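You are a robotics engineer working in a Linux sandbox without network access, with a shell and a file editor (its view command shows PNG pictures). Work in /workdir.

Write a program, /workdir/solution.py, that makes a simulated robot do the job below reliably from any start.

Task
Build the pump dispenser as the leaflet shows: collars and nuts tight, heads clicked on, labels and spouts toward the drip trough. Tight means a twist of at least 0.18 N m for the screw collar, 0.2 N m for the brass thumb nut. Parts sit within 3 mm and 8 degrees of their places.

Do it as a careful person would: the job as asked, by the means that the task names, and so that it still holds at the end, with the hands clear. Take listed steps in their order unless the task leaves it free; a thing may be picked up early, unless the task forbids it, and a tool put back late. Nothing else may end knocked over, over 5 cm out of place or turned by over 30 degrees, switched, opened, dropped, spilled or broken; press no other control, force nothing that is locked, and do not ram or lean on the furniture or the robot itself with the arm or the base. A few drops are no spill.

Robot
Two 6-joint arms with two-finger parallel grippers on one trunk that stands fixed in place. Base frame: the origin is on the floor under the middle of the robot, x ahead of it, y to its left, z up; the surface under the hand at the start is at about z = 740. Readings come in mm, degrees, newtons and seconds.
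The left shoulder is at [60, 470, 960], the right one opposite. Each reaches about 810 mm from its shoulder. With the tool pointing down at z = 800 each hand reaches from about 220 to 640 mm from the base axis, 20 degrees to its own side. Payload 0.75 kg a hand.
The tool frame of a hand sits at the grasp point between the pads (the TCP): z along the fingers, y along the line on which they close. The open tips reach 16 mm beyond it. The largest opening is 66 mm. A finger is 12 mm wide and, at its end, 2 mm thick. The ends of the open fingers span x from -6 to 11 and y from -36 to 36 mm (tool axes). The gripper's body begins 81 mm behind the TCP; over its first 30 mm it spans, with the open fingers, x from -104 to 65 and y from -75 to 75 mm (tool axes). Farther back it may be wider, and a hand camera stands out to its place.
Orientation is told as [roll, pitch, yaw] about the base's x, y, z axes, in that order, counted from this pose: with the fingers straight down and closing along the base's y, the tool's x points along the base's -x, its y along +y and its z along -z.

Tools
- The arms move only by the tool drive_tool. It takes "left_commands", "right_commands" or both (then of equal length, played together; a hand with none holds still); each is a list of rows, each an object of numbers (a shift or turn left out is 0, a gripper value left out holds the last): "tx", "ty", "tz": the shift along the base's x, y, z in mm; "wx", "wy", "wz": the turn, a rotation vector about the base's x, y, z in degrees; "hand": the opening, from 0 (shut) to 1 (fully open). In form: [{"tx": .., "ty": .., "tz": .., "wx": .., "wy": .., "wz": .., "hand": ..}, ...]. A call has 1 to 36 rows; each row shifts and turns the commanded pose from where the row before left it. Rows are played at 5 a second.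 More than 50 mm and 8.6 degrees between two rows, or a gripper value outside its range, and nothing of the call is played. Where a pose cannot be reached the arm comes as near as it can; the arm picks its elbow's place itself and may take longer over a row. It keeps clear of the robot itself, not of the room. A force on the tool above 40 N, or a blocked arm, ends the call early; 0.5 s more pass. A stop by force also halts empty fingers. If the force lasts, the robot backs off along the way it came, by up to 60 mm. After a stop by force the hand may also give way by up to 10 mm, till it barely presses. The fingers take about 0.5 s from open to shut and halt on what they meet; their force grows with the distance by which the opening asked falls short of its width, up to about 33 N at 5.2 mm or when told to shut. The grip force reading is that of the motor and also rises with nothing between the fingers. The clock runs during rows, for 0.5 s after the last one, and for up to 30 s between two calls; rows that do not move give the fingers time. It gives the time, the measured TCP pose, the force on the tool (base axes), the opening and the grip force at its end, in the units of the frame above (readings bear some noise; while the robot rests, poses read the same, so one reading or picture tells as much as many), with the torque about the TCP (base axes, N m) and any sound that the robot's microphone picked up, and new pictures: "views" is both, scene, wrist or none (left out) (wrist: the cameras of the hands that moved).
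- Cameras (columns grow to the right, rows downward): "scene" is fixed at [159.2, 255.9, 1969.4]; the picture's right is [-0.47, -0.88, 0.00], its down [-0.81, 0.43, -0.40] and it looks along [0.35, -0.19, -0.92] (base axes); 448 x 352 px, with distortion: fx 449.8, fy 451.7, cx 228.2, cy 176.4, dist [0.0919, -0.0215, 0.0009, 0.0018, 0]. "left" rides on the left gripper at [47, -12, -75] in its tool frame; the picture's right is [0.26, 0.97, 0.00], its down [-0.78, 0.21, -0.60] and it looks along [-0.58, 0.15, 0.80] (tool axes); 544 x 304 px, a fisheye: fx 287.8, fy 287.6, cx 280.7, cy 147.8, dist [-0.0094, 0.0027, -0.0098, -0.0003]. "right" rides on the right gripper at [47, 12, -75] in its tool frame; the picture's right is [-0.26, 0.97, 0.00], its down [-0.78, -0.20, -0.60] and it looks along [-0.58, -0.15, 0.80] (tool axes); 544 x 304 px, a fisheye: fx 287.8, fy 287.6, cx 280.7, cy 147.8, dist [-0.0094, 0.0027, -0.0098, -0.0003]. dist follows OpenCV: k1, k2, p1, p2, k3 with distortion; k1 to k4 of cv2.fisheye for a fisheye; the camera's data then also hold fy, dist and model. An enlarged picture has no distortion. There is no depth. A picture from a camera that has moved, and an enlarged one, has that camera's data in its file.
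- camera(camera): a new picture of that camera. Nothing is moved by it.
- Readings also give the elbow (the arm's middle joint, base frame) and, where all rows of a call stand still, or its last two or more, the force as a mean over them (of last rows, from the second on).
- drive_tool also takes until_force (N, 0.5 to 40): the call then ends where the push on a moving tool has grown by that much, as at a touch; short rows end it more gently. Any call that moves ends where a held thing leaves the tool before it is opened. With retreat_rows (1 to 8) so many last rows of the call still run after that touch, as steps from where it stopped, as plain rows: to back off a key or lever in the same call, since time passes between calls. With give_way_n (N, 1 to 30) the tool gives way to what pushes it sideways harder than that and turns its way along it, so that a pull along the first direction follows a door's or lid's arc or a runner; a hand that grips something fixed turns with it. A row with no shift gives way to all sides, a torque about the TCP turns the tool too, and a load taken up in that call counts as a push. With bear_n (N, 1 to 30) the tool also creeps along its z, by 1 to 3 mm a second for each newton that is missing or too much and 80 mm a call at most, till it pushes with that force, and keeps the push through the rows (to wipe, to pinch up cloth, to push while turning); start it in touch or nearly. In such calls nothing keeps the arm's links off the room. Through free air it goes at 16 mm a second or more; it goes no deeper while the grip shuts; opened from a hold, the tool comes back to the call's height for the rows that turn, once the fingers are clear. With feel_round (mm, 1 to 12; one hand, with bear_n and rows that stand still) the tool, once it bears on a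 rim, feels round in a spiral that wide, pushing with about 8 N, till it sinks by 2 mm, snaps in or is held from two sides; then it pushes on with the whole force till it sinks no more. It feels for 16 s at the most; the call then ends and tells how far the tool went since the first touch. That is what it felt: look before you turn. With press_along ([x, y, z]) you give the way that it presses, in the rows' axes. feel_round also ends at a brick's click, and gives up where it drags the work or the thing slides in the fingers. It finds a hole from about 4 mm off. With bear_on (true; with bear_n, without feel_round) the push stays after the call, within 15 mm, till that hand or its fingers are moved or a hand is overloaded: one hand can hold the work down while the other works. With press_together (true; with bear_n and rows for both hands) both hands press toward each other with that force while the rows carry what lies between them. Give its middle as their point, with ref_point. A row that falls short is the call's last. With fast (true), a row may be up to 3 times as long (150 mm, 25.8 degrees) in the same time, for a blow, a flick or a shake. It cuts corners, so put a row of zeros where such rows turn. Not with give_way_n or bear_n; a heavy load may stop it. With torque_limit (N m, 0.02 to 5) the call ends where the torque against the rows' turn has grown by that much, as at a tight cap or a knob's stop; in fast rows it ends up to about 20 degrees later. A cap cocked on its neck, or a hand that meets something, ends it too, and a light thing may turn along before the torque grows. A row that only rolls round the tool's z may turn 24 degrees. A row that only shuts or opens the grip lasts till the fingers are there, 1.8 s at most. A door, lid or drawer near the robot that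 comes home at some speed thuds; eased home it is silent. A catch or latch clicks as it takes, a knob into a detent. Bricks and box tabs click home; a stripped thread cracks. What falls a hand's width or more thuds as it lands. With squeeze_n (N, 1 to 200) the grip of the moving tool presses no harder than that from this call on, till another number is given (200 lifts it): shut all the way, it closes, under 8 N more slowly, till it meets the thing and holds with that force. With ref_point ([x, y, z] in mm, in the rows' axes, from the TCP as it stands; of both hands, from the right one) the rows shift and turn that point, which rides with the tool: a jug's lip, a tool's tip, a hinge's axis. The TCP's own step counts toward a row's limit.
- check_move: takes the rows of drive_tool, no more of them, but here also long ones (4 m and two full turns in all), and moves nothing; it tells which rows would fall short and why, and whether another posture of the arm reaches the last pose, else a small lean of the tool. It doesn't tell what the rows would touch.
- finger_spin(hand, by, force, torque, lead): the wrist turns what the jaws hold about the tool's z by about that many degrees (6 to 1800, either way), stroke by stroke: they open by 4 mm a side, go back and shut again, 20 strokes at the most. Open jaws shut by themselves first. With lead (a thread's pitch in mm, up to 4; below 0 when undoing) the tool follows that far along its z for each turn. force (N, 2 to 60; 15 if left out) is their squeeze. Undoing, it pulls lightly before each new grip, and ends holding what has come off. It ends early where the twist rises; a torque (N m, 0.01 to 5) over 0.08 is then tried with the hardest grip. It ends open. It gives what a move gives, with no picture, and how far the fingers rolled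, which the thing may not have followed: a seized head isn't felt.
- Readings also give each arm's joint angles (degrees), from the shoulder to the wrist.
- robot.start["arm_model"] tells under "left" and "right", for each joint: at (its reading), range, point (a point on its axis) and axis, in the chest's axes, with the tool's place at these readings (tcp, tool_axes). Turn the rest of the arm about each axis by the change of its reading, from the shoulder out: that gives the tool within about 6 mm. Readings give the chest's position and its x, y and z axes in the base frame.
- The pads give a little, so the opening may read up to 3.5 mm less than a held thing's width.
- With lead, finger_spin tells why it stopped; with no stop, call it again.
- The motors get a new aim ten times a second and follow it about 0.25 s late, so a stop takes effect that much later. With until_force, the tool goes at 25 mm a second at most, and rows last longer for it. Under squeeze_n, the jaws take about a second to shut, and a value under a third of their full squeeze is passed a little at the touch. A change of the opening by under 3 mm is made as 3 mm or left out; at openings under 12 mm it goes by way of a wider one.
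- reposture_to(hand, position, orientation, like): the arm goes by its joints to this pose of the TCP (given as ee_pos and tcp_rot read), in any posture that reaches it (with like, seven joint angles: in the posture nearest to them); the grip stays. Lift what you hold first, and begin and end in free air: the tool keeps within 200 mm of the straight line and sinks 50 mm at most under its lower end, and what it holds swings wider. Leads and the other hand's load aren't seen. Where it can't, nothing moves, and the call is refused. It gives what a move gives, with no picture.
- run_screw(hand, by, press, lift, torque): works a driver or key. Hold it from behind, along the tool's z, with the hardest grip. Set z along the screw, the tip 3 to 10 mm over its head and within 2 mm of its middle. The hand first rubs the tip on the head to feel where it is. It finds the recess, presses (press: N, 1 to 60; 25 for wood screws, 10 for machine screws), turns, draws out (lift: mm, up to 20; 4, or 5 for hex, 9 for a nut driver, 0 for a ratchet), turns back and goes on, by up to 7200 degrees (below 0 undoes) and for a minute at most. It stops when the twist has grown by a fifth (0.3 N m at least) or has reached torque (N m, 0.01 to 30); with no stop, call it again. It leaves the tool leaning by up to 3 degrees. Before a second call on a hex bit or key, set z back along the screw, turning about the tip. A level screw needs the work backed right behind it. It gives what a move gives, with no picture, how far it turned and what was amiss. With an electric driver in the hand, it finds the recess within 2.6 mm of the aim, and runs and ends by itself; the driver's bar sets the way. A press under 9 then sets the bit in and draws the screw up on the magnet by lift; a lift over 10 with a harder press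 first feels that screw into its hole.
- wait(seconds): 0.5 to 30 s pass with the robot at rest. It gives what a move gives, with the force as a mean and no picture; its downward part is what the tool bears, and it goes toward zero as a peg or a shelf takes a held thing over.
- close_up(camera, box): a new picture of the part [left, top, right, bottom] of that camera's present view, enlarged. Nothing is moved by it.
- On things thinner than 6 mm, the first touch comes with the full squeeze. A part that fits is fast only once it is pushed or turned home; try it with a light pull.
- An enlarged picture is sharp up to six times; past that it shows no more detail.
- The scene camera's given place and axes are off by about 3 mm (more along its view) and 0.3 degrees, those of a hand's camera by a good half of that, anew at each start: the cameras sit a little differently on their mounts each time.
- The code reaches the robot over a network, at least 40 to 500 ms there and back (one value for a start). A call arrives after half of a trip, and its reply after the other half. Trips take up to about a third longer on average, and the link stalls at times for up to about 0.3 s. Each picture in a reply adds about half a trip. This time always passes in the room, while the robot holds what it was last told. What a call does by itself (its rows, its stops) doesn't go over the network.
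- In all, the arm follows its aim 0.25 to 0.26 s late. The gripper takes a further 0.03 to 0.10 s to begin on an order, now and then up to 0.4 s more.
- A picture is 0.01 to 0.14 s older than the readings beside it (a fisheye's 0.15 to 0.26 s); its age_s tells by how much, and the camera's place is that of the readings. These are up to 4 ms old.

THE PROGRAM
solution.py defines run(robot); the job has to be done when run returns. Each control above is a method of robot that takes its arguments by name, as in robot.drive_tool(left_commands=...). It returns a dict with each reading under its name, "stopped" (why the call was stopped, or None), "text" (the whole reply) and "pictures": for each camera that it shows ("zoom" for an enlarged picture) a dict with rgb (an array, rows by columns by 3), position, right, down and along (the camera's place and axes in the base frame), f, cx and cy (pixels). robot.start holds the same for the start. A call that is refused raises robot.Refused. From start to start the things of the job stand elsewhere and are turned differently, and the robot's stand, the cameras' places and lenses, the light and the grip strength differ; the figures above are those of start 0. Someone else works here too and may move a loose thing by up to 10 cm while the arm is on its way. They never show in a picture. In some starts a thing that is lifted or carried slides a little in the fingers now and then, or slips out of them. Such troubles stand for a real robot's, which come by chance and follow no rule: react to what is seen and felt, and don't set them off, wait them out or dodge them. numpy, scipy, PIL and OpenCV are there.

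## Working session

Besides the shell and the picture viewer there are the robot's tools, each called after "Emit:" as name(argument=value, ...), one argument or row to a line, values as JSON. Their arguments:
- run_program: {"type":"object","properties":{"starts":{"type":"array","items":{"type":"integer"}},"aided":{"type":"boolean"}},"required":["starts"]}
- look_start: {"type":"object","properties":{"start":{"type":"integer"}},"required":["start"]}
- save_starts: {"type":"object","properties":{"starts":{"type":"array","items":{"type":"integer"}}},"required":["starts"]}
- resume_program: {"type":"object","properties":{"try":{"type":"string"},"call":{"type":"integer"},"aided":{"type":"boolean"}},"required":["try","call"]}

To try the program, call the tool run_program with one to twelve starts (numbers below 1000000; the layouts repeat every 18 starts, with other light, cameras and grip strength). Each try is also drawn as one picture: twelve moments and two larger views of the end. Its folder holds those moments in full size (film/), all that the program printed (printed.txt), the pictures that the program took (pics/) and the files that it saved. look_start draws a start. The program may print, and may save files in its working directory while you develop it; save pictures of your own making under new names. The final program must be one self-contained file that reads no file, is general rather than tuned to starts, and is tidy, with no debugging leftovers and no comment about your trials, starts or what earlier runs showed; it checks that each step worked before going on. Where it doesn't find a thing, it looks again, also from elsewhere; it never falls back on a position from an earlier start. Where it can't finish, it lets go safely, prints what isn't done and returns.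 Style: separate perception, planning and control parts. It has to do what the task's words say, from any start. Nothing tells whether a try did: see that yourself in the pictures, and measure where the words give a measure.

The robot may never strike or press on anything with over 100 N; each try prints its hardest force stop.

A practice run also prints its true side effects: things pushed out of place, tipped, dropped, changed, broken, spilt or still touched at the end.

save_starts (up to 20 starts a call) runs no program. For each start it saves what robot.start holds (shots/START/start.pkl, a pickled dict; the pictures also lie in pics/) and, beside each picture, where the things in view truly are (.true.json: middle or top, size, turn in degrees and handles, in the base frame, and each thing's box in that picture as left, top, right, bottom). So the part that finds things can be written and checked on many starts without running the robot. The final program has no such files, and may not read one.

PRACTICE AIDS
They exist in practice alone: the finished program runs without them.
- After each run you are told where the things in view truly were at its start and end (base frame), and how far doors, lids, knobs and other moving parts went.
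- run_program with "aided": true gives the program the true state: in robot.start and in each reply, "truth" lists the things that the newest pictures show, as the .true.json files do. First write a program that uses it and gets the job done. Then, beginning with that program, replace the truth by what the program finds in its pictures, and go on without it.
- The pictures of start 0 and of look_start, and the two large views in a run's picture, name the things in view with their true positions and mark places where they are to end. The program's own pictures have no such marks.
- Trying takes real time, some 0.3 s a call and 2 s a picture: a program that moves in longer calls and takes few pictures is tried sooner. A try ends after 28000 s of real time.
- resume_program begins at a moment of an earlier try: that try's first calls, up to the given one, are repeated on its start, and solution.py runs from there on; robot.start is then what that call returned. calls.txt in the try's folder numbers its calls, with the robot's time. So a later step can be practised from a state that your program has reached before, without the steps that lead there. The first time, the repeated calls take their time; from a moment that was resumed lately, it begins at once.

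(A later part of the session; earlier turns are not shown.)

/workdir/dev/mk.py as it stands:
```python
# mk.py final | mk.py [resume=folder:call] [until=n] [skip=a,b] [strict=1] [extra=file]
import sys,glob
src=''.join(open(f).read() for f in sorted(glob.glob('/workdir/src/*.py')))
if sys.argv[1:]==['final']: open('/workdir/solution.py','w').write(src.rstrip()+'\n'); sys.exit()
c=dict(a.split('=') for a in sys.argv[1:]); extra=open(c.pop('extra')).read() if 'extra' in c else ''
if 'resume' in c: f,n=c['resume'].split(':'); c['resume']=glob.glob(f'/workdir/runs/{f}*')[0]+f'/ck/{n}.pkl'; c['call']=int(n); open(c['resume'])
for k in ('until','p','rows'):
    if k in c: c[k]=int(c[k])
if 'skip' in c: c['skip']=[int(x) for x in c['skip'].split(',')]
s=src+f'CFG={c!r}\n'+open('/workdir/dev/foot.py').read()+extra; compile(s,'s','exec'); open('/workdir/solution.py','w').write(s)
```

```bash
cd /workdir && for s in 164 167 163; do echo == $s; grep -n -B6 -A4 "SETBACK" runs/063_start$s/log.txt | grep -v "opening" | cut -c1-170 | sed -n 1,140p | grep -i -B7 -A4 "dip tube\|does not go"; done
```

```text
== 164
37-  38    64   move l 4 err [ 2.8  0.6  0.1  0.1 -0.6  0.1]  
38-  39    64   look 0.2s  | sta76 col93 col94 hea96 hea88
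--
312- 221   353   look 0.1s  tube 0.74 d0.5/0.1 | sta71 rac63 tub72
313- 222   354   move l 3 err [-0.7 -0.5 -0.8  0.2  0.1 -0.2]  
314- 223   354   look 0.1s  tube 0.74 d0.2/0.1 | sta72 rac65 tub75
317- 226   358   move l 57 err [-1.7 -0.3 -3.7  0.1  0.5 -0. ]  
318: 226   358 SETBACK the fingers missed the dip tube
319- 226   358   miss [-12.5  64.8  -0.   -0.1  -0.1   0. ] 
320- 226   358   miss [191.5 108.7  -8.8   0.   -0.4   0. ] 
321- 226   358   miss [192.1  48.6  -8.7  -0.1  -0.4  -0. ] 
322- 226   358 PICK left tube [656. 368. 849.] cost 4.3 tilt 28
--
368- 255   413   look 0.1s  tube 0.84 d0.6/0.2 | sta74 rac53 bod73
369- 256   415   move l 40 err [-0.5  0.9  0.3 -0.1  0.1  0.1]  
370- 257   415   look 0.1s  tube 0.73 d0.6/0.0 | sta78 rac69 bod83
373- 260   420   move l 57 err [-1.3 -0.7 -3.4  0.1  0.4 -0.2]  
374: 260   420 SETBACK the fingers missed the dip tube
375- 260   420   miss [-26.7 128.4  -0.4  -0.1  -0.2  -0. ] 
376- 260   420   miss [-13.8  63.8  -0.   -0.8   1.2  -0. ] 
377- 260   420   miss [176.6 111.6  -8.5   0.   -0.4   0. ] 
378- 260   420 PICK left tube [656. 307. 849.] cost 4.5 tilt 28
--
386- 268   435   look 0.2s  tube 0.78 d0.1/0.1 | rac57
387- 269   437   move l 2 err [-0.6  1.5 -2.1  0.2  0.1  0.2]  
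388- 270   437   look 0.2s  tube 0.79 d0.3/0.2 | rac52
391- 273   441   move l 59 err [ 0.   1.9 -2.4  0.4  0.3  0.2]  
392: 273   441 SETBACK the fingers missed the dip tube
393- 273   441   miss [-26.7 128.4  -0.4  -0.1  -0.2  -0. ] 
394- 273   441   miss [-13.7  63.8  -0.   -0.8   1.2  -0. ] 
395- 273   441   miss [176.2 111.4  -8.4   0.1  -0.4   0. ] 
396- 273   441 PICK left tube [656. 307. 849.] cost 4.5 tilt 28
== 167
352- 252   445   look 0.0s  tube 0.78 d0.3/0.3 | rac68 hea84
353- 253   447   move l 8 err [-1.3 -1.1 -4.4  0.1  0.2 -0. ]  
354- 254   447   look 0.0s  tube 0.76 d0.1/0.2 | rac73 hea82
357- 257   452   move l 62 err [-0.7 -0.  -1.9  0.3  0.6 -0.2]  
358: 257   452 SETBACK the fingers missed the dip tube
359- 257   452   miss [-17.9 131.3   0.8  -1.   -0.7   0. ] 
360- 257   452   miss [-7.4 64.6 -0.   0.3 -0.3  0. ] 
361- 257   452   miss [147.6 -56.   -8.    0.1  -0.1   0. ] 
362- 257   452 PICK left tube [640. 158. 849.] cost 5.0 tilt 44
== 163
--
1466-1011  1845   move l 6 touch err [ 0.2  0.5 -0.8  0.1  0.4 -0. ] [0.1, 0.6, -4.4] tw 0.09
1467-1011  1845   miss [-0.3 -0.6 14.2  0.1  0.4 -0. ] 
1468-1012  1845   look 0.5s  head 0.89 d0.0/0.0 stand 0.72 d0.4/0.0 tube 0.16 d0.4/0.1 | rac69 sha62 bod69 con64 bar74 tub66 tub69 nut62 nut74 hea90
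1469-1012  1845   miss [-0.5 -0.6 14.   0.2  0.4  0. ] 
1470-1013  1848   move l 5 touch err [ 2.5 -1.   7.6 -0.3 -0.3  0. ] [4.6, -1.8, 13.6] tw 0.01
1471-1013  1848   miss [ 2.3 -2.4 10.5 -0.3 -0.2  0.1] 
1472:1013  1848 SETBACK the pump head does not go in
1473-1013  1848 RECOVER ck []
1474-1014  1851   move l 202 err [-2.1 -1.5 -2.5  0.   0.3 -0.5]  
1475-1015  1851   look 0.3s  head 0.92 d0.0/0.2 | sta75 tro44 hea88
1476-1016  1854   move l 15 touch err [-0.2  2.8  1.5  0.1  0.2  0.1] [-3.6, 1.0, 13.6] tw -0.02
--
1631-1113  1988   look 0.5s  head 0.90 d0.1/0.1 stand -1.00 d0.3/0.1 tube 0.49 d0.4/0.1 | rac83 sha75 bar69 lea94 tub61 tub67 nut59 nut76
1632-1114  1991   move l 3 err [-0.2 -0.1 -1.  -0.1 -0.2  0.1]  
1633-1115  1991   look 0.5s  head 0.89 d0.0/0.0 stand -1.00 d0.2/0.0 tube 0.46 d0.2/0.0 | rac79 sha80 bar75 lea94 tub64 tub64 nut61 nut77 col55
1634-1115  1991   miss [ 1.6 -1.2 14.  -0.1 -0.3  0.1] 
1635-1116  1994   move l 5 touch err [ 2.3 -0.6  6.7 -0.3 -0.8 -0.1] [4.2, -2.2, 14.3] tw 0.04
1636-1116  1994   miss [ 4.6 -1.8  9.7 -0.3 -0.8 -0.1] 
1637:1116  1994 SETBACK the pump head does not go in
1638-1116  1994 RECOVER ck []
1639-1117  1998   move l 213 err [ 0.2  0.7 -0.6  0.   0.2 -0.5]  
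1640-1118  1998   look 0.3s  head 0.93 d0.1/0.1 | hea88
1641-1119  2001   move l 18 touch err [-0.9 -0.   0.8  0.1  0.5  0.2] [-1.3, 2.0, 8.4] tw -0.10
```

```bash
cd /workdir && wc -l src/* && cat src/h_robot.py
```

```text
   271 src/a_geometry.py
   293 src/b_parts.py
   261 src/c_view.py
   208 src/d_world.py
   291 src/e_eyes.py
   554 src/f_plan.py
   204 src/g_arm.py
   280 src/h_robot.py
   126 src/i_fasten.py
   203 src/j_job.py
  2691 total
# ======================================================================================
# Control: finding and handling the parts
# ======================================================================================

class Robot:
    """The two arms and their cameras."""

    def __init__(self, robot):
        self.robot, self.world = robot, World(robot.start)
        self.arms = {side: Arm(robot, self.world, side) for side in SIDES}

    def use(self, side):
        """Gives one arm, once the other is out of its way."""
        for other in self.arms.values():
            if other.side != side and other.hand.joints[0] > -10:
                other.rest()
        return self.arms[side]

    def clear_view(self, area):
        """Swings each arm aside until it hides as little as it can of an area from the scene camera."""
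        sight = Sight(self.world, self.world.overview, self.world.scene)
        pixels = sight.project(table_grid(20, area))

        def hidden(side, swing):
            hulls = arm_hulls(side, Arm.REST + (swing, 0, 0, 0, 0, 0), FULL_OPENING)
            return sight.view.pick(sight.cover(hulls), pixels).sum()

        for side, arm in self.arms.items():
            arm.rest(min((0, -40, -75), key=functools.partial(hidden, side)))

    def survey(self, area):
        """An enlarged view of an area from the scene camera."""
        self.clear_view(area)
        overview, tiles = self.world.overview, []
        counts = np.ceil((area[1] - area[0]) / 305).astype(int)
        for cell in np.ndindex(*counts):
            middle = area[0] + (np.add(cell, 0.5) / counts) * (area[1] - area[0])
            point = apply(inverse(overview.pose), (*middle, TABLE_Z + 30))
            radius = np.max((area[1] - area[0]) / counts) / 2 + 54
            half = radius * overview.focal / point[2] * overview.size / overview.size[1]
            corner = np.clip(overview.project(point) - half, 0, np.maximum(overview.size - 2 * half, 0))
            box = np.r_[corner, np.minimum(corner + 2 * half, overview.size)].astype(int).tolist()
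            tiles.append(View(self.robot.close_up(camera="scene", box=box)["pictures"]["zoom"]))
        return Sight(self.world, stitched(tiles), self.world.scene)

    def peer_at(self, point, *wanted, side=None, azimuth=None):
        """Looks at a point with a hand camera; None if no arm gets there."""
        sides = [side] if side else sorted(SIDES, key=lambda side: reach_to(side, point))
        plan = plan_look([self.world.hands[side] for side in sides], point, azimuth)
        if not plan:
            return None
        arm = self.use(plan[0].side)
        arm.travel(plan[1], None if arm.hand.held else FULL_OPENING)
        return arm.look(*wanted)

    def read_label(self, flask):
        """Looks at a flask's faces until it is clear which bears the label, and spins its model to suit."""
        faces = sorted((0, 90, 180, 270), key=lambda face: abs(wrap(yaw_of(flask.pose) + face)))
        for face in list(faces):
            pose = spun(flask.pose, face)
            sight = face in faces and self.peer_at(apply(pose, LABEL), flask, azimuth=yaw_of(pose))
            if sight:
                self.insist_on(flask, sight)
                faces = ([face for face in faces if sight.printed(flask, face)]
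                         or [face for face in faces if sight.printed(flask, face) is None])
            if len(faces) == 1:
                self.world.hand_over(flask, flask.parent, faces[0])
                return
        raise Setback(f"the label of the {flask.kind.name} cannot be made out")

    @staticmethod
    def insist_on(thing, sight):
        """Gives up on a thing that a hand does not see, and marks the posture so that it next looks from another."""
        if not sight.confirms(thing):
            hand = sight.camera.parent
            hand.failures.append(hand.true_joints)
            thing.refuted.append(thing.pose)
            thing.lost, thing.root.lost = True, not sight.confirms(thing.root)
            raise Setback(f"the {thing.kind.name} is not where it was")

    def sights_of(self, *areas):
        """Yields (view, area): the scene camera's of each area, then the hands', beginning with what was hidden."""
        for area in areas:
            sight = self.survey(area).track()
            yield sight, area
        grid = table_grid(20, area)
        hidden, middle = grid[~sight.view.shows(sight.project(grid))], np.mean(areas[0], axis=0)
        spots = table_grid(200, area + [(90,), (-10,)])
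        promise = [5 * len(nearby(hidden, spot, 130)) - np.linalg.norm(spot[:2] - middle) for spot in spots]
        for spot in spots[np.argsort(promise)[::-1]]:
            sight = self.peer_at(spot)
            if sight:
                yield sight, area

    def locate(self, things):
        """Looks for things as they are laid out until all are found."""
        return any(all([sight.find(thing, area) for thing in things if thing.lost])
                   for sight, area in self.sights_of(TABLE_AREA))

    def search_for(self, thing):
        """Looks for a thing that has been moved or has fallen, from near to far."""
        for sight, area in self.sights_of(around(thing.position, 150), TABLE_TOP):
            if sight.recall(thing):
                return True
            if sight.find(thing, area, tumbled=True):
                if len(thing.refuted) > 2:
                    self.look_closer(thing)
                return True
        return False

    def look_closer(self, thing):
        """Has a hand make out how a thing lies."""
        middle, thing.lost = thing.skin.mean(0), True
        sight = self.peer_at(middle)
        if sight:
            sight.find(thing, around(middle, 30), tumbled=True)
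        thing.lost = False

    def grasp(self, carry):
        arm, thing, handle = self.use(carry.hand.side), carry.thing, carry.handle
        planned, opening = thing.position, grasp_width(handle, thing.pose @ carry.grip)

        def tool(back):
            if np.linalg.norm(thing.position - planned) > 20:
                raise Setback(f"the {thing.kind.name} has moved")
            return above_table(thing.pose @ carry.grip, opening) @ pose_of(-back * UP)

        thing.handle, clear = handle, way_out(tool(0), thing)
        arm.travel(tool(clear + 25), handle.approach)
        self.insist_on(thing, arm.look(thing))
        arm.go(tool(clear + 4))
        self.insist_on(thing, arm.align(lambda: tool(clear + 4), [thing], (opening - handle.width) / 7))
        arm.go(tool(0), 15, opening)
        arm.align(lambda: tool(0), [thing], 1.5, 3, height_weight=0.7)
        if not arm.grips(handle):
            arm.hand.failures.append(arm.hand.true_joints)
            arm.set_opening(handle.approach)
            arm.go(tool(clear + 25))
            self.world.loosen(thing, 5 * ON_TABLE)
            raise Setback(f"the fingers missed the {thing.kind.name}")
        arm.give.unsettle(0.1)
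        return arm

    def pick(self, carry):
        arm, thing = self.grasp(carry), carry.thing
        arm.hand.held, thing.fitted, thing.haunts, thing.refuted = thing, False, [(thing.parent, thing.local)], []
        self.world.hand_over(thing, arm.hand)
        pads = arm.hand.pose @ pose_of(PAD)
        if thing.kind is BAR and arm.hand.opening < BAR_WEB:
            roll = roll_of(arm.hand.pose) * unit(np.cross(pads[:3, 1], UP))
            thing.local = inverse(arm.hand.pose) @ twist_about(thing.grip_point, np.r_[0, 0, 0, roll]) @ thing.pose
        self.world.loosen(thing, (0.7, 2, 0.5, 1.5, 1.5, 2), pads)
        miss = np.r_[(pads[:3, 3] - thing.grip_point), 0, 0, 0]
        across = np.r_[pads[:3, 1], 0, 0, 0] / (2 if thing.handle in thing.kind.handles[1:] else 0.3)
        self.world.measure(thing, arm.hand, thing.grip_point, np.outer(across, across), across * (across @ miss))
        arm.go(shifted(arm.hand.pose, thing.kind.lift * UP))
        return arm

    def release(self, arm, thing):
        """Opens the fingers a little and backs off a thing."""
        arm.set_opening(thing.handle.release)
        arm.go(arm.hand.pose @ pose_of(-(way_out(arm.hand.pose, thing) + 15) * UP))
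        self.world.loosen(thing, (1, 1, 2, 1.5, 1.5, 2))

    def set_down(self, arm, spots):
        """Puts the held thing on the first of some spots that the hand gets to."""
        thing = arm.hand.held
        goals = (easiest_goal(self.world, arm.hand, spot, 30) for spot in spots)
        goal = next((goal for goal in goals if goal is not None), None)
        if goal is None:
            raise Setback(f"there is nowhere to put the {thing.kind.name}")

        def tool(height):
            pose = resting(thing.kind, levelled(goal @ inverse(thing.local)) @ thing.local) @ inverse(thing.local)
            return shifted(above_table(pose, thing.handle.release), height * UP)

        arm.travel(tool(18))
        arm.look(thing)
        arm.go(tool(-1), 8, push=TOUCH)
        self.world.hand_over(thing, None)
        arm.hand.held = None
        self.release(arm, thing)
        settled = resting(thing.kind, thing.pose)
        if tilt_of(settled) < 45:
            settled = upright(*thing.position[:2], yaw=yaw_of(thing.pose))
        self.world.loosen(thing, np.array([1, 1, 5, 5, 5, 0.5]) * (1 + abs(tilt_of(thing.pose) - tilt_of(settled)) / 6))
        self.world.constrain(thing, None, settled, 100 * ON_TABLE + rocking(settled))
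        thing.lost = not arm.look(thing).confirms(thing)

    def shift(self, thing, keep_clear=NO_POINTS):
        """Moves a thing to a free spot near the builder; False if there is no way."""
        plan = plan_shift(self.world, thing, keep_clear)
        if plan:
            righted = tilt_of(thing.pose) > 45 > tilt_of(plan[1])
            self.set_down(self.pick(plan[0]), plan[1:])
            if righted and thing.kind.flat:
                thing.lost = True       # its ends look alike from the side, so a search has to tell which is up
        return bool(plan)

    def make_room(self, things):
        """Moves one loose neighbour away from things that no hand gets at."""
        room = np.vstack([table_grid(20, around(thing.skin.mean(0), 100)) for thing in things])
        gaps = gaps_to(np.vstack([thing.skin for thing in things]))
        others = {other: gaps(other.skin).min() for other in self.world.all() if other.loose and other not in things}
        for other in sorted(others, key=others.get):
            if others[other] > 70 or self.shift(other, room):
                break

    def insert(self, arm, place):
        """Lowers the held part into a place. Where it lands on a rim, it is lifted and tried a little aside."""
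        thing, world = arm.hand.held, self.world
        wanted, grip = [thing, place.stand, place.host], thing.local
        goal = easiest_goal(world, arm.hand, place.pose, place.rise)
        if goal is None:
            raise Setback(f"the {thing.kind.name} cannot be put in as it is held")
        spin, hover = yaw_of(goal) - yaw_of(place.pose), max(place.rims[0] + 15, 45)

        def tool(height, aside=(0, 0, 0)):
            if np.linalg.norm(twist_between(grip, thing.local)[3:]) > 12:
                raise Setback(f"the {thing.kind.name} has turned in the fingers")
            return shifted(spun(place.pose, spin + aside[2]), (*aside[:2], height)) @ inverse(thing.local)

        def sinks(aim, below, pace=6):
            arm.go(aim, pace, push=TOUCH)
            return place.miss(thing)[2] < below

        def get_past(rim):
            misses = place.misses.setdefault(rim, [])
            while len(misses) < 18:
                aside = next_aim(misses, POST_YS[0] * (thing.kind is BAR))
                if not sinks(tool(rim + 4, aside), rim + 16, 15):
                    break
                arm.align(lambda: tool(rim + 4, aside), wanted, 1.0, 3)
                misses.append(place.miss(thing)[[0, 1, 5]])
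                if sinks(tool(max(rim - 8, -2), aside), rim - 2.5):
                    if rim > place.rims[-1] or rim < place.proud + 10 or sinks(tool(-2.5, aside), 5):
                        return True
                arm.allow_for_slip()
            return False

        if thing.kind.thread:
            spin += WRIST_TURN - arm.hand.readings_for(tool(0))[5]
        thing.haunts += place.haunts(spin)
        for crosswise in (0, 90 * np.sign(arm.hand.readings_for(tool(0))[5]))[thing.kind is BAR:]:
            arm.travel(spun(tool(hover), crosswise))        # a part may hide the stand unless it is held crosswise
            sight = arm.look(*wanted)
            if sight.confirms(place.stand) or place.stand in sight.quality:
                break
        self.insist_on(place.stand, sight)
        if crosswise:
            arm.go(tool(hover), 45)
        for rim in place.rims:
            passed = get_past(rim)
            del place.misses[rim]
            if not passed:
                world.loosen(place.host, 1.5 * ON_TABLE)
                raise Setback(f"the {thing.kind.name} does not go in")
        world.hand_over(thing, place.host)
        arm.hand.held, place.thing, place.wound, place.fast = None, thing, 0.0, False
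        world.loosen(thing, (1, 1, 1, 1, 1, 1))
        world.constrain(thing, place.host, spun(place.pose, spin), (0.6, 0.6, 100, 1, 1, 100))

    def drag(self, stand, drag):
        """Pulls the stand a little at a time, and leaves off if the fingers ride up the pocket's wall."""
        arm = self.use(drag.hand.side)
        arm.travel(stand.pose @ drag.hook @ pose_of(-55 * UP), 0)
        arm.align(lambda: stand.pose @ drag.hook @ pose_of(-55 * UP), [stand], 4, 3)
        arm.go(stand.pose @ drag.hook, 15)
        start, slack = arm.hand.pose, 20 * unit(drag.shift)
        for pull in np.linspace(0, drag.shift + slack, 3 + int(np.linalg.norm(drag.shift) / 40))[1:]:
            arm.go(shifted(start, pull), 12, push=6 * unit(drag.shift) - 6 * UP)
            if arm.hand.position[2] > start[2, 3] + 10:
                break
        moved = (arm.hand.position - start[:3, 3]) * (1, 1, 0) - slack
        arm.go(shifted(start, moved), push=TOUCH)
        arm.go(arm.hand.pose @ pose_of(-55 * UP))
        self.world.put(stand, None, shifted(stand.pose, moved), (8, 8, 0.15, 0.15, 0.15, 8))
        stand.lost = not arm.look(stand).confirms(stand)
```

```bash
cd /workdir && sed -n 308,322p runs/063_start164/log.txt | cut -c1-150; sed -n 366,375p runs/063_start164/log.txt | cut -c1-150; sed -n 386,410p runs/063_start164/log.txt | cut -c1-150; sed -n 350,359p runs/063_start167/log.txt | cut -c1-150; grep -n "def grips" -A16 src/g_arm.py; grep -n "^TUBE" -A8 src/b_parts.py
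```

```text
 217   348   look 0.6s  tube 0.78 d2.0/0.1 | sta71 rac49 bod69 con75 tub75
 218   350   move l 22 err [ 0.4  0.9  1.5 -0.   0.2 -0.1]  
 219   350   look 0.1s  tube 0.83 d0.6/0.2 | sta70 rac59 bod68 tub77
 220   353   move l 38 err [ 1.8  0.2  2.1 -0.1 -0.4  0.1]  
 221   353   look 0.1s  tube 0.74 d0.5/0.1 | sta71 rac63 tub72
 222   354   move l 3 err [-0.7 -0.5 -0.8  0.2  0.1 -0.2]  
 223   354   look 0.1s  tube 0.74 d0.2/0.1 | sta72 rac65 tub75
 224   355   opening 0 200 22.4 33.1
 225   356   opening 44 43.5 0.0
 226   358   move l 57 err [-1.7 -0.3 -3.7  0.1  0.5 -0. ]  
 226   358 SETBACK the fingers missed the dip tube
 226   358   miss [-12.5  64.8  -0.   -0.1  -0.1   0. ] 
 226   358   miss [191.5 108.7  -8.8   0.   -0.4   0. ] 
 226   358   miss [192.1  48.6  -8.7  -0.1  -0.4  -0. ] 
 226   358 PICK left tube [656. 368. 849.] cost 4.3 tilt 28
 253   410   look 0.5s  tube 0.80 d1.9/0.3 | sta74 rac60 bod68 con63
 254   413   move l 21 err [-1.3  1.2  1.5  0.1  0.2  0.3]  
 255   413   look 0.1s  tube 0.84 d0.6/0.2 | sta74 rac53 bod73
 256   415   move l 40 err [-0.5  0.9  0.3 -0.1  0.1  0.1]  
 257   415   look 0.1s  tube 0.73 d0.6/0.0 | sta78 rac69 bod83
 258   416   opening 0 200 22.4 33.2
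 259   417   opening 44 44.5 0.1
 260   420   move l 57 err [-1.3 -0.7 -3.4  0.1  0.4 -0.2]  
 260   420 SETBACK the fingers missed the dip tube
 260   420   miss [-26.7 128.4  -0.4  -0.1  -0.2  -0. ] 
 268   435   look 0.2s  tube 0.78 d0.1/0.1 | rac57
 269   437   move l 2 err [-0.6  1.5 -2.1  0.2  0.1  0.2]  
 270   437   look 0.2s  tube 0.79 d0.3/0.2 | rac52
 271   438   opening 0 200 22.4 32.8
 272   439   opening 44 43.5 0.0
 273   441   move l 59 err [ 0.   1.9 -2.4  0.4  0.3  0.2]  
 273   441 SETBACK the fingers missed the dip tube
 273   441   miss [-26.7 128.4  -0.4  -0.1  -0.2  -0. ] 
 273   441   miss [-13.7  63.8  -0.   -0.8   1.2  -0. ] 
 273   441   miss [176.2 111.4  -8.4   0.1  -0.4   0. ] 
 273   441 PICK left tube [656. 307. 849.] cost 4.5 tilt 28
 274   446   move l 8 err [ 0.6  1.   0.6 -0.1 -0.1  0.3]  
 275   446   look 0.6s  tube 0.72 d1.1/0.8 | sta67 rac58 con74 lea65
 276   448   move l 20 err [-0.8 -1.5  1.7 -0.2 -0.3  0.1]  
 277   448   look 0.3s  tube 0.77 d0.7/0.4 | sta67 rac62 lea87
 278   451   move l 38 err [-0.4 -1.2  1.3 -0.2  0.1  0.1]  
 279   451   look 0.2s  tube 0.74 d0.4/0.3 | rac70
 280   452   move l 0 err [-0.  -1.3  1.4  0.1 -0.  -0. ]  
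 281   452   look 0.1s  tube 0.76 d0.1/0.1 | rac70
 282   454   move l 2 err [-0.7 -0.8  0.3  0.2  0.1 -0. ]  
 283   454   look 0.2s  tube 0.75 d0.2/0.1 | rac70 lea93
 284   455   opening 0 200 11.6 33.2
 285   458   move l 102 err [-0.6  0.6 -1.   0.   0.2  0.1]  
 285   458 INSERT tube ck
 286   461   move l 209 err [-0.9  1.2  0.1 -0.  -0.2 -0.2]  
 250   443   look 0.1s  tube 0.76 d0.4/0.3 | rac59 hea85
 251   445   move l 3 err [ 2.  -1.4  2.3 -0.1 -0.3  0.2]  
 252   445   look 0.0s  tube 0.78 d0.3/0.3 | rac68 hea84
 253   447   move l 8 err [-1.3 -1.1 -4.4  0.1  0.2 -0. ]  
 254   447   look 0.0s  tube 0.76 d0.1/0.2 | rac73 hea82
 255   448   opening 0 200 22.3 31.0
 256   450   opening 44 44.6 0.0
 257   452   move l 62 err [-0.7 -0.  -1.9  0.3  0.6 -0.2]  
 257   452 SETBACK the fingers missed the dip tube
 257   452   miss [-17.9 131.3   0.8  -1.   -0.7   0. ] 
183:    def grips(self, handle, squeeze=200):
184-        """Shuts the fingers, and tells whether they have stopped at a handle's width."""
185-        self.set_opening(0, squeeze)
186-        return abs(self.hand.opening + PAD_GIVE - handle.width) < handle.play
187-
188-    def sight(self):
189-        return Sight(self.world, View(self.robot.camera(camera=self.side)["pictures"][self.side]), self.hand.camera)
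190-
191-    def look(self, *wanted):
192-        return self.sight().track(*wanted)
193-
194-    def align(self, goal, wanted, tolerance, tries=4, height_weight=0.2):
195-        """Looks and corrects until the hand is at goal(), a pose that follows what is seen."""
196-        swing = max(0.7, np.radians(self.hand.held.kind.shape.radius) if self.hand.held else 0)
197-        for attempt in range(tries):
198-            sight = self.look(*wanted)
199-            miss = twist_between(self.hand.pose, goal(), apply(self.hand.pose, PAD))
171:TUBE = Kind("dip tube", tube_shape(), WHITE, 0,
172-            (Handle((0, 0, 11), 13, 44, 22), Handle((0, 0, -20), 15, 30, 28), Handle((0, 0, -84), 6, 20, 20)),
173-            (lying(12, (0, 84.6, 0)),), lift=TUBE_LENGTH + 8)
174-COLLAR = Kind("screw collar", collar_shape(), BLACK, 0, (Handle((0, 0, 11), 32, 54, 39),),
175-              (STANDING, lying(16, SIDEWAYS), lying(17, OVER)), thread=3, tight=0.18, flat=(9.5, 13.8), score=0.68)
176-BAR = Kind("locking bar", bar_shape(), GREY, 180,
177-           (Handle((0, 0, 5), 32, 54, 41), *(Handle((x, 0, 4), 10, 22, 19) for x in (-11.5, 11.5))),
178-           (pose_of(CRADLE_TOP * UP), STANDING), score=0.62)
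179-NUT = Kind("thumb nut", nut_shape(), BRASS, 0, (Handle((0, 0, 10), 25.5, 47, 37),),
```

```bash
cd /workdir && for d in runs/063_* runs/055_* runs/060_* runs/059_start142; do rm -rf $d/pics $d/ck $d/ov; done; du -sh runs; python dev/mk.py final && awk 'length>120' solution.py | wc -l && wc -l solution.py && python -m pyflakes solution.py; cp solution.py keep/solution_v17_final.py; diff -r src keep/src_v17 && echo same; head -40 solution.py; tail -50 solution.py
```

```text
259M	runs
0
2691 solution.py
same
"""Builds the pump dispenser with two soft arms.

The left arm pulls the stand into its own reach and assembles the parts in the leaflet's order;
the right arm passes it the parts that lie too far off. Every grasp and every fit is aimed by
matching edge models of the parts to the hand camera's picture.

Units are millimetres, degrees and newtons; a pose is a 4 x 4 matrix.
"""
import contextlib
import copy
import functools
import itertools
from dataclasses import dataclass, field, replace

import cv2
import numpy as np
from scipy.spatial.transform import Rotation

# ======================================================================================
# Geometry
# ======================================================================================

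TABLE_Z = 740.0
TABLE_AREA = np.array([(225.0, -570.0), (830.0, 630.0)])      # where things are laid out
TABLE_TOP = np.array([(200.0, -650.0), (900.0, 700.0)])       # where they may roll
UP = np.array([0.0, 0.0, 1.0])


def unit(v):
    v = np.asarray(v, float)
    return v / np.maximum(np.linalg.norm(v, axis=-1, keepdims=True), 1e-9)


def wrap(angle, period=360.0):
    return (angle + period / 2) % period - period / 2


def turn(vector):
    """The rotation matrix of a rotation vector."""
    return cv2.Rodrigues(np.radians(np.asarray(vector, float)))[0]
                break
        for thing in things:
            if thing.lost:
                raise Setback(f"the {thing.kind.name} cannot be found")

    def recover(self):
        """Finds what has been lost, and frees the hands."""
        self.find_lost()
        for arm in self.arms.values():
            if arm.hand.held:
                self.put_away(arm)
                self.find_lost()

    def steps(self):
        fits = [functools.partial(self.fit, place) for place in self.places]
        return [self.take_stock, self.bring_stand, *fits, self.inspect]

    def attempt(self, step, tries=20):
        """Does a step, trying again after each setback."""
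        for left in reversed(range(tries)):
            try:
                if step != self.take_stock:
                    self.recover()
                return step()
            except MISHAPS as setback:
                if not left:
                    raise
                print(f"Trying again, as {setback}.")

    def wind_up(self):
        """Lets go of what is held, takes the hands clear and tells what is left undone."""
        for _, arm in itertools.product(range(3), self.arms.values()):
            with contextlib.suppress(*MISHAPS):
                if arm.hand.held:
                    self.put_away(arm)
            with contextlib.suppress(*MISHAPS):
                arm.rest()
        undone = [place.kind.name for place in self.places if not place.done]
        print("Not done: " + ", ".join(undone) + "." if undone else "The dispenser is built.")


def run(robot):
    job = Job(robot)
    try:
        for step in job.steps():
            job.attempt(step)
    except MISHAPS as setback:
        print(f"Giving up, as {setback}.")
    finally:
        job.wind_up()
python3.13: No module named pyflakes
```

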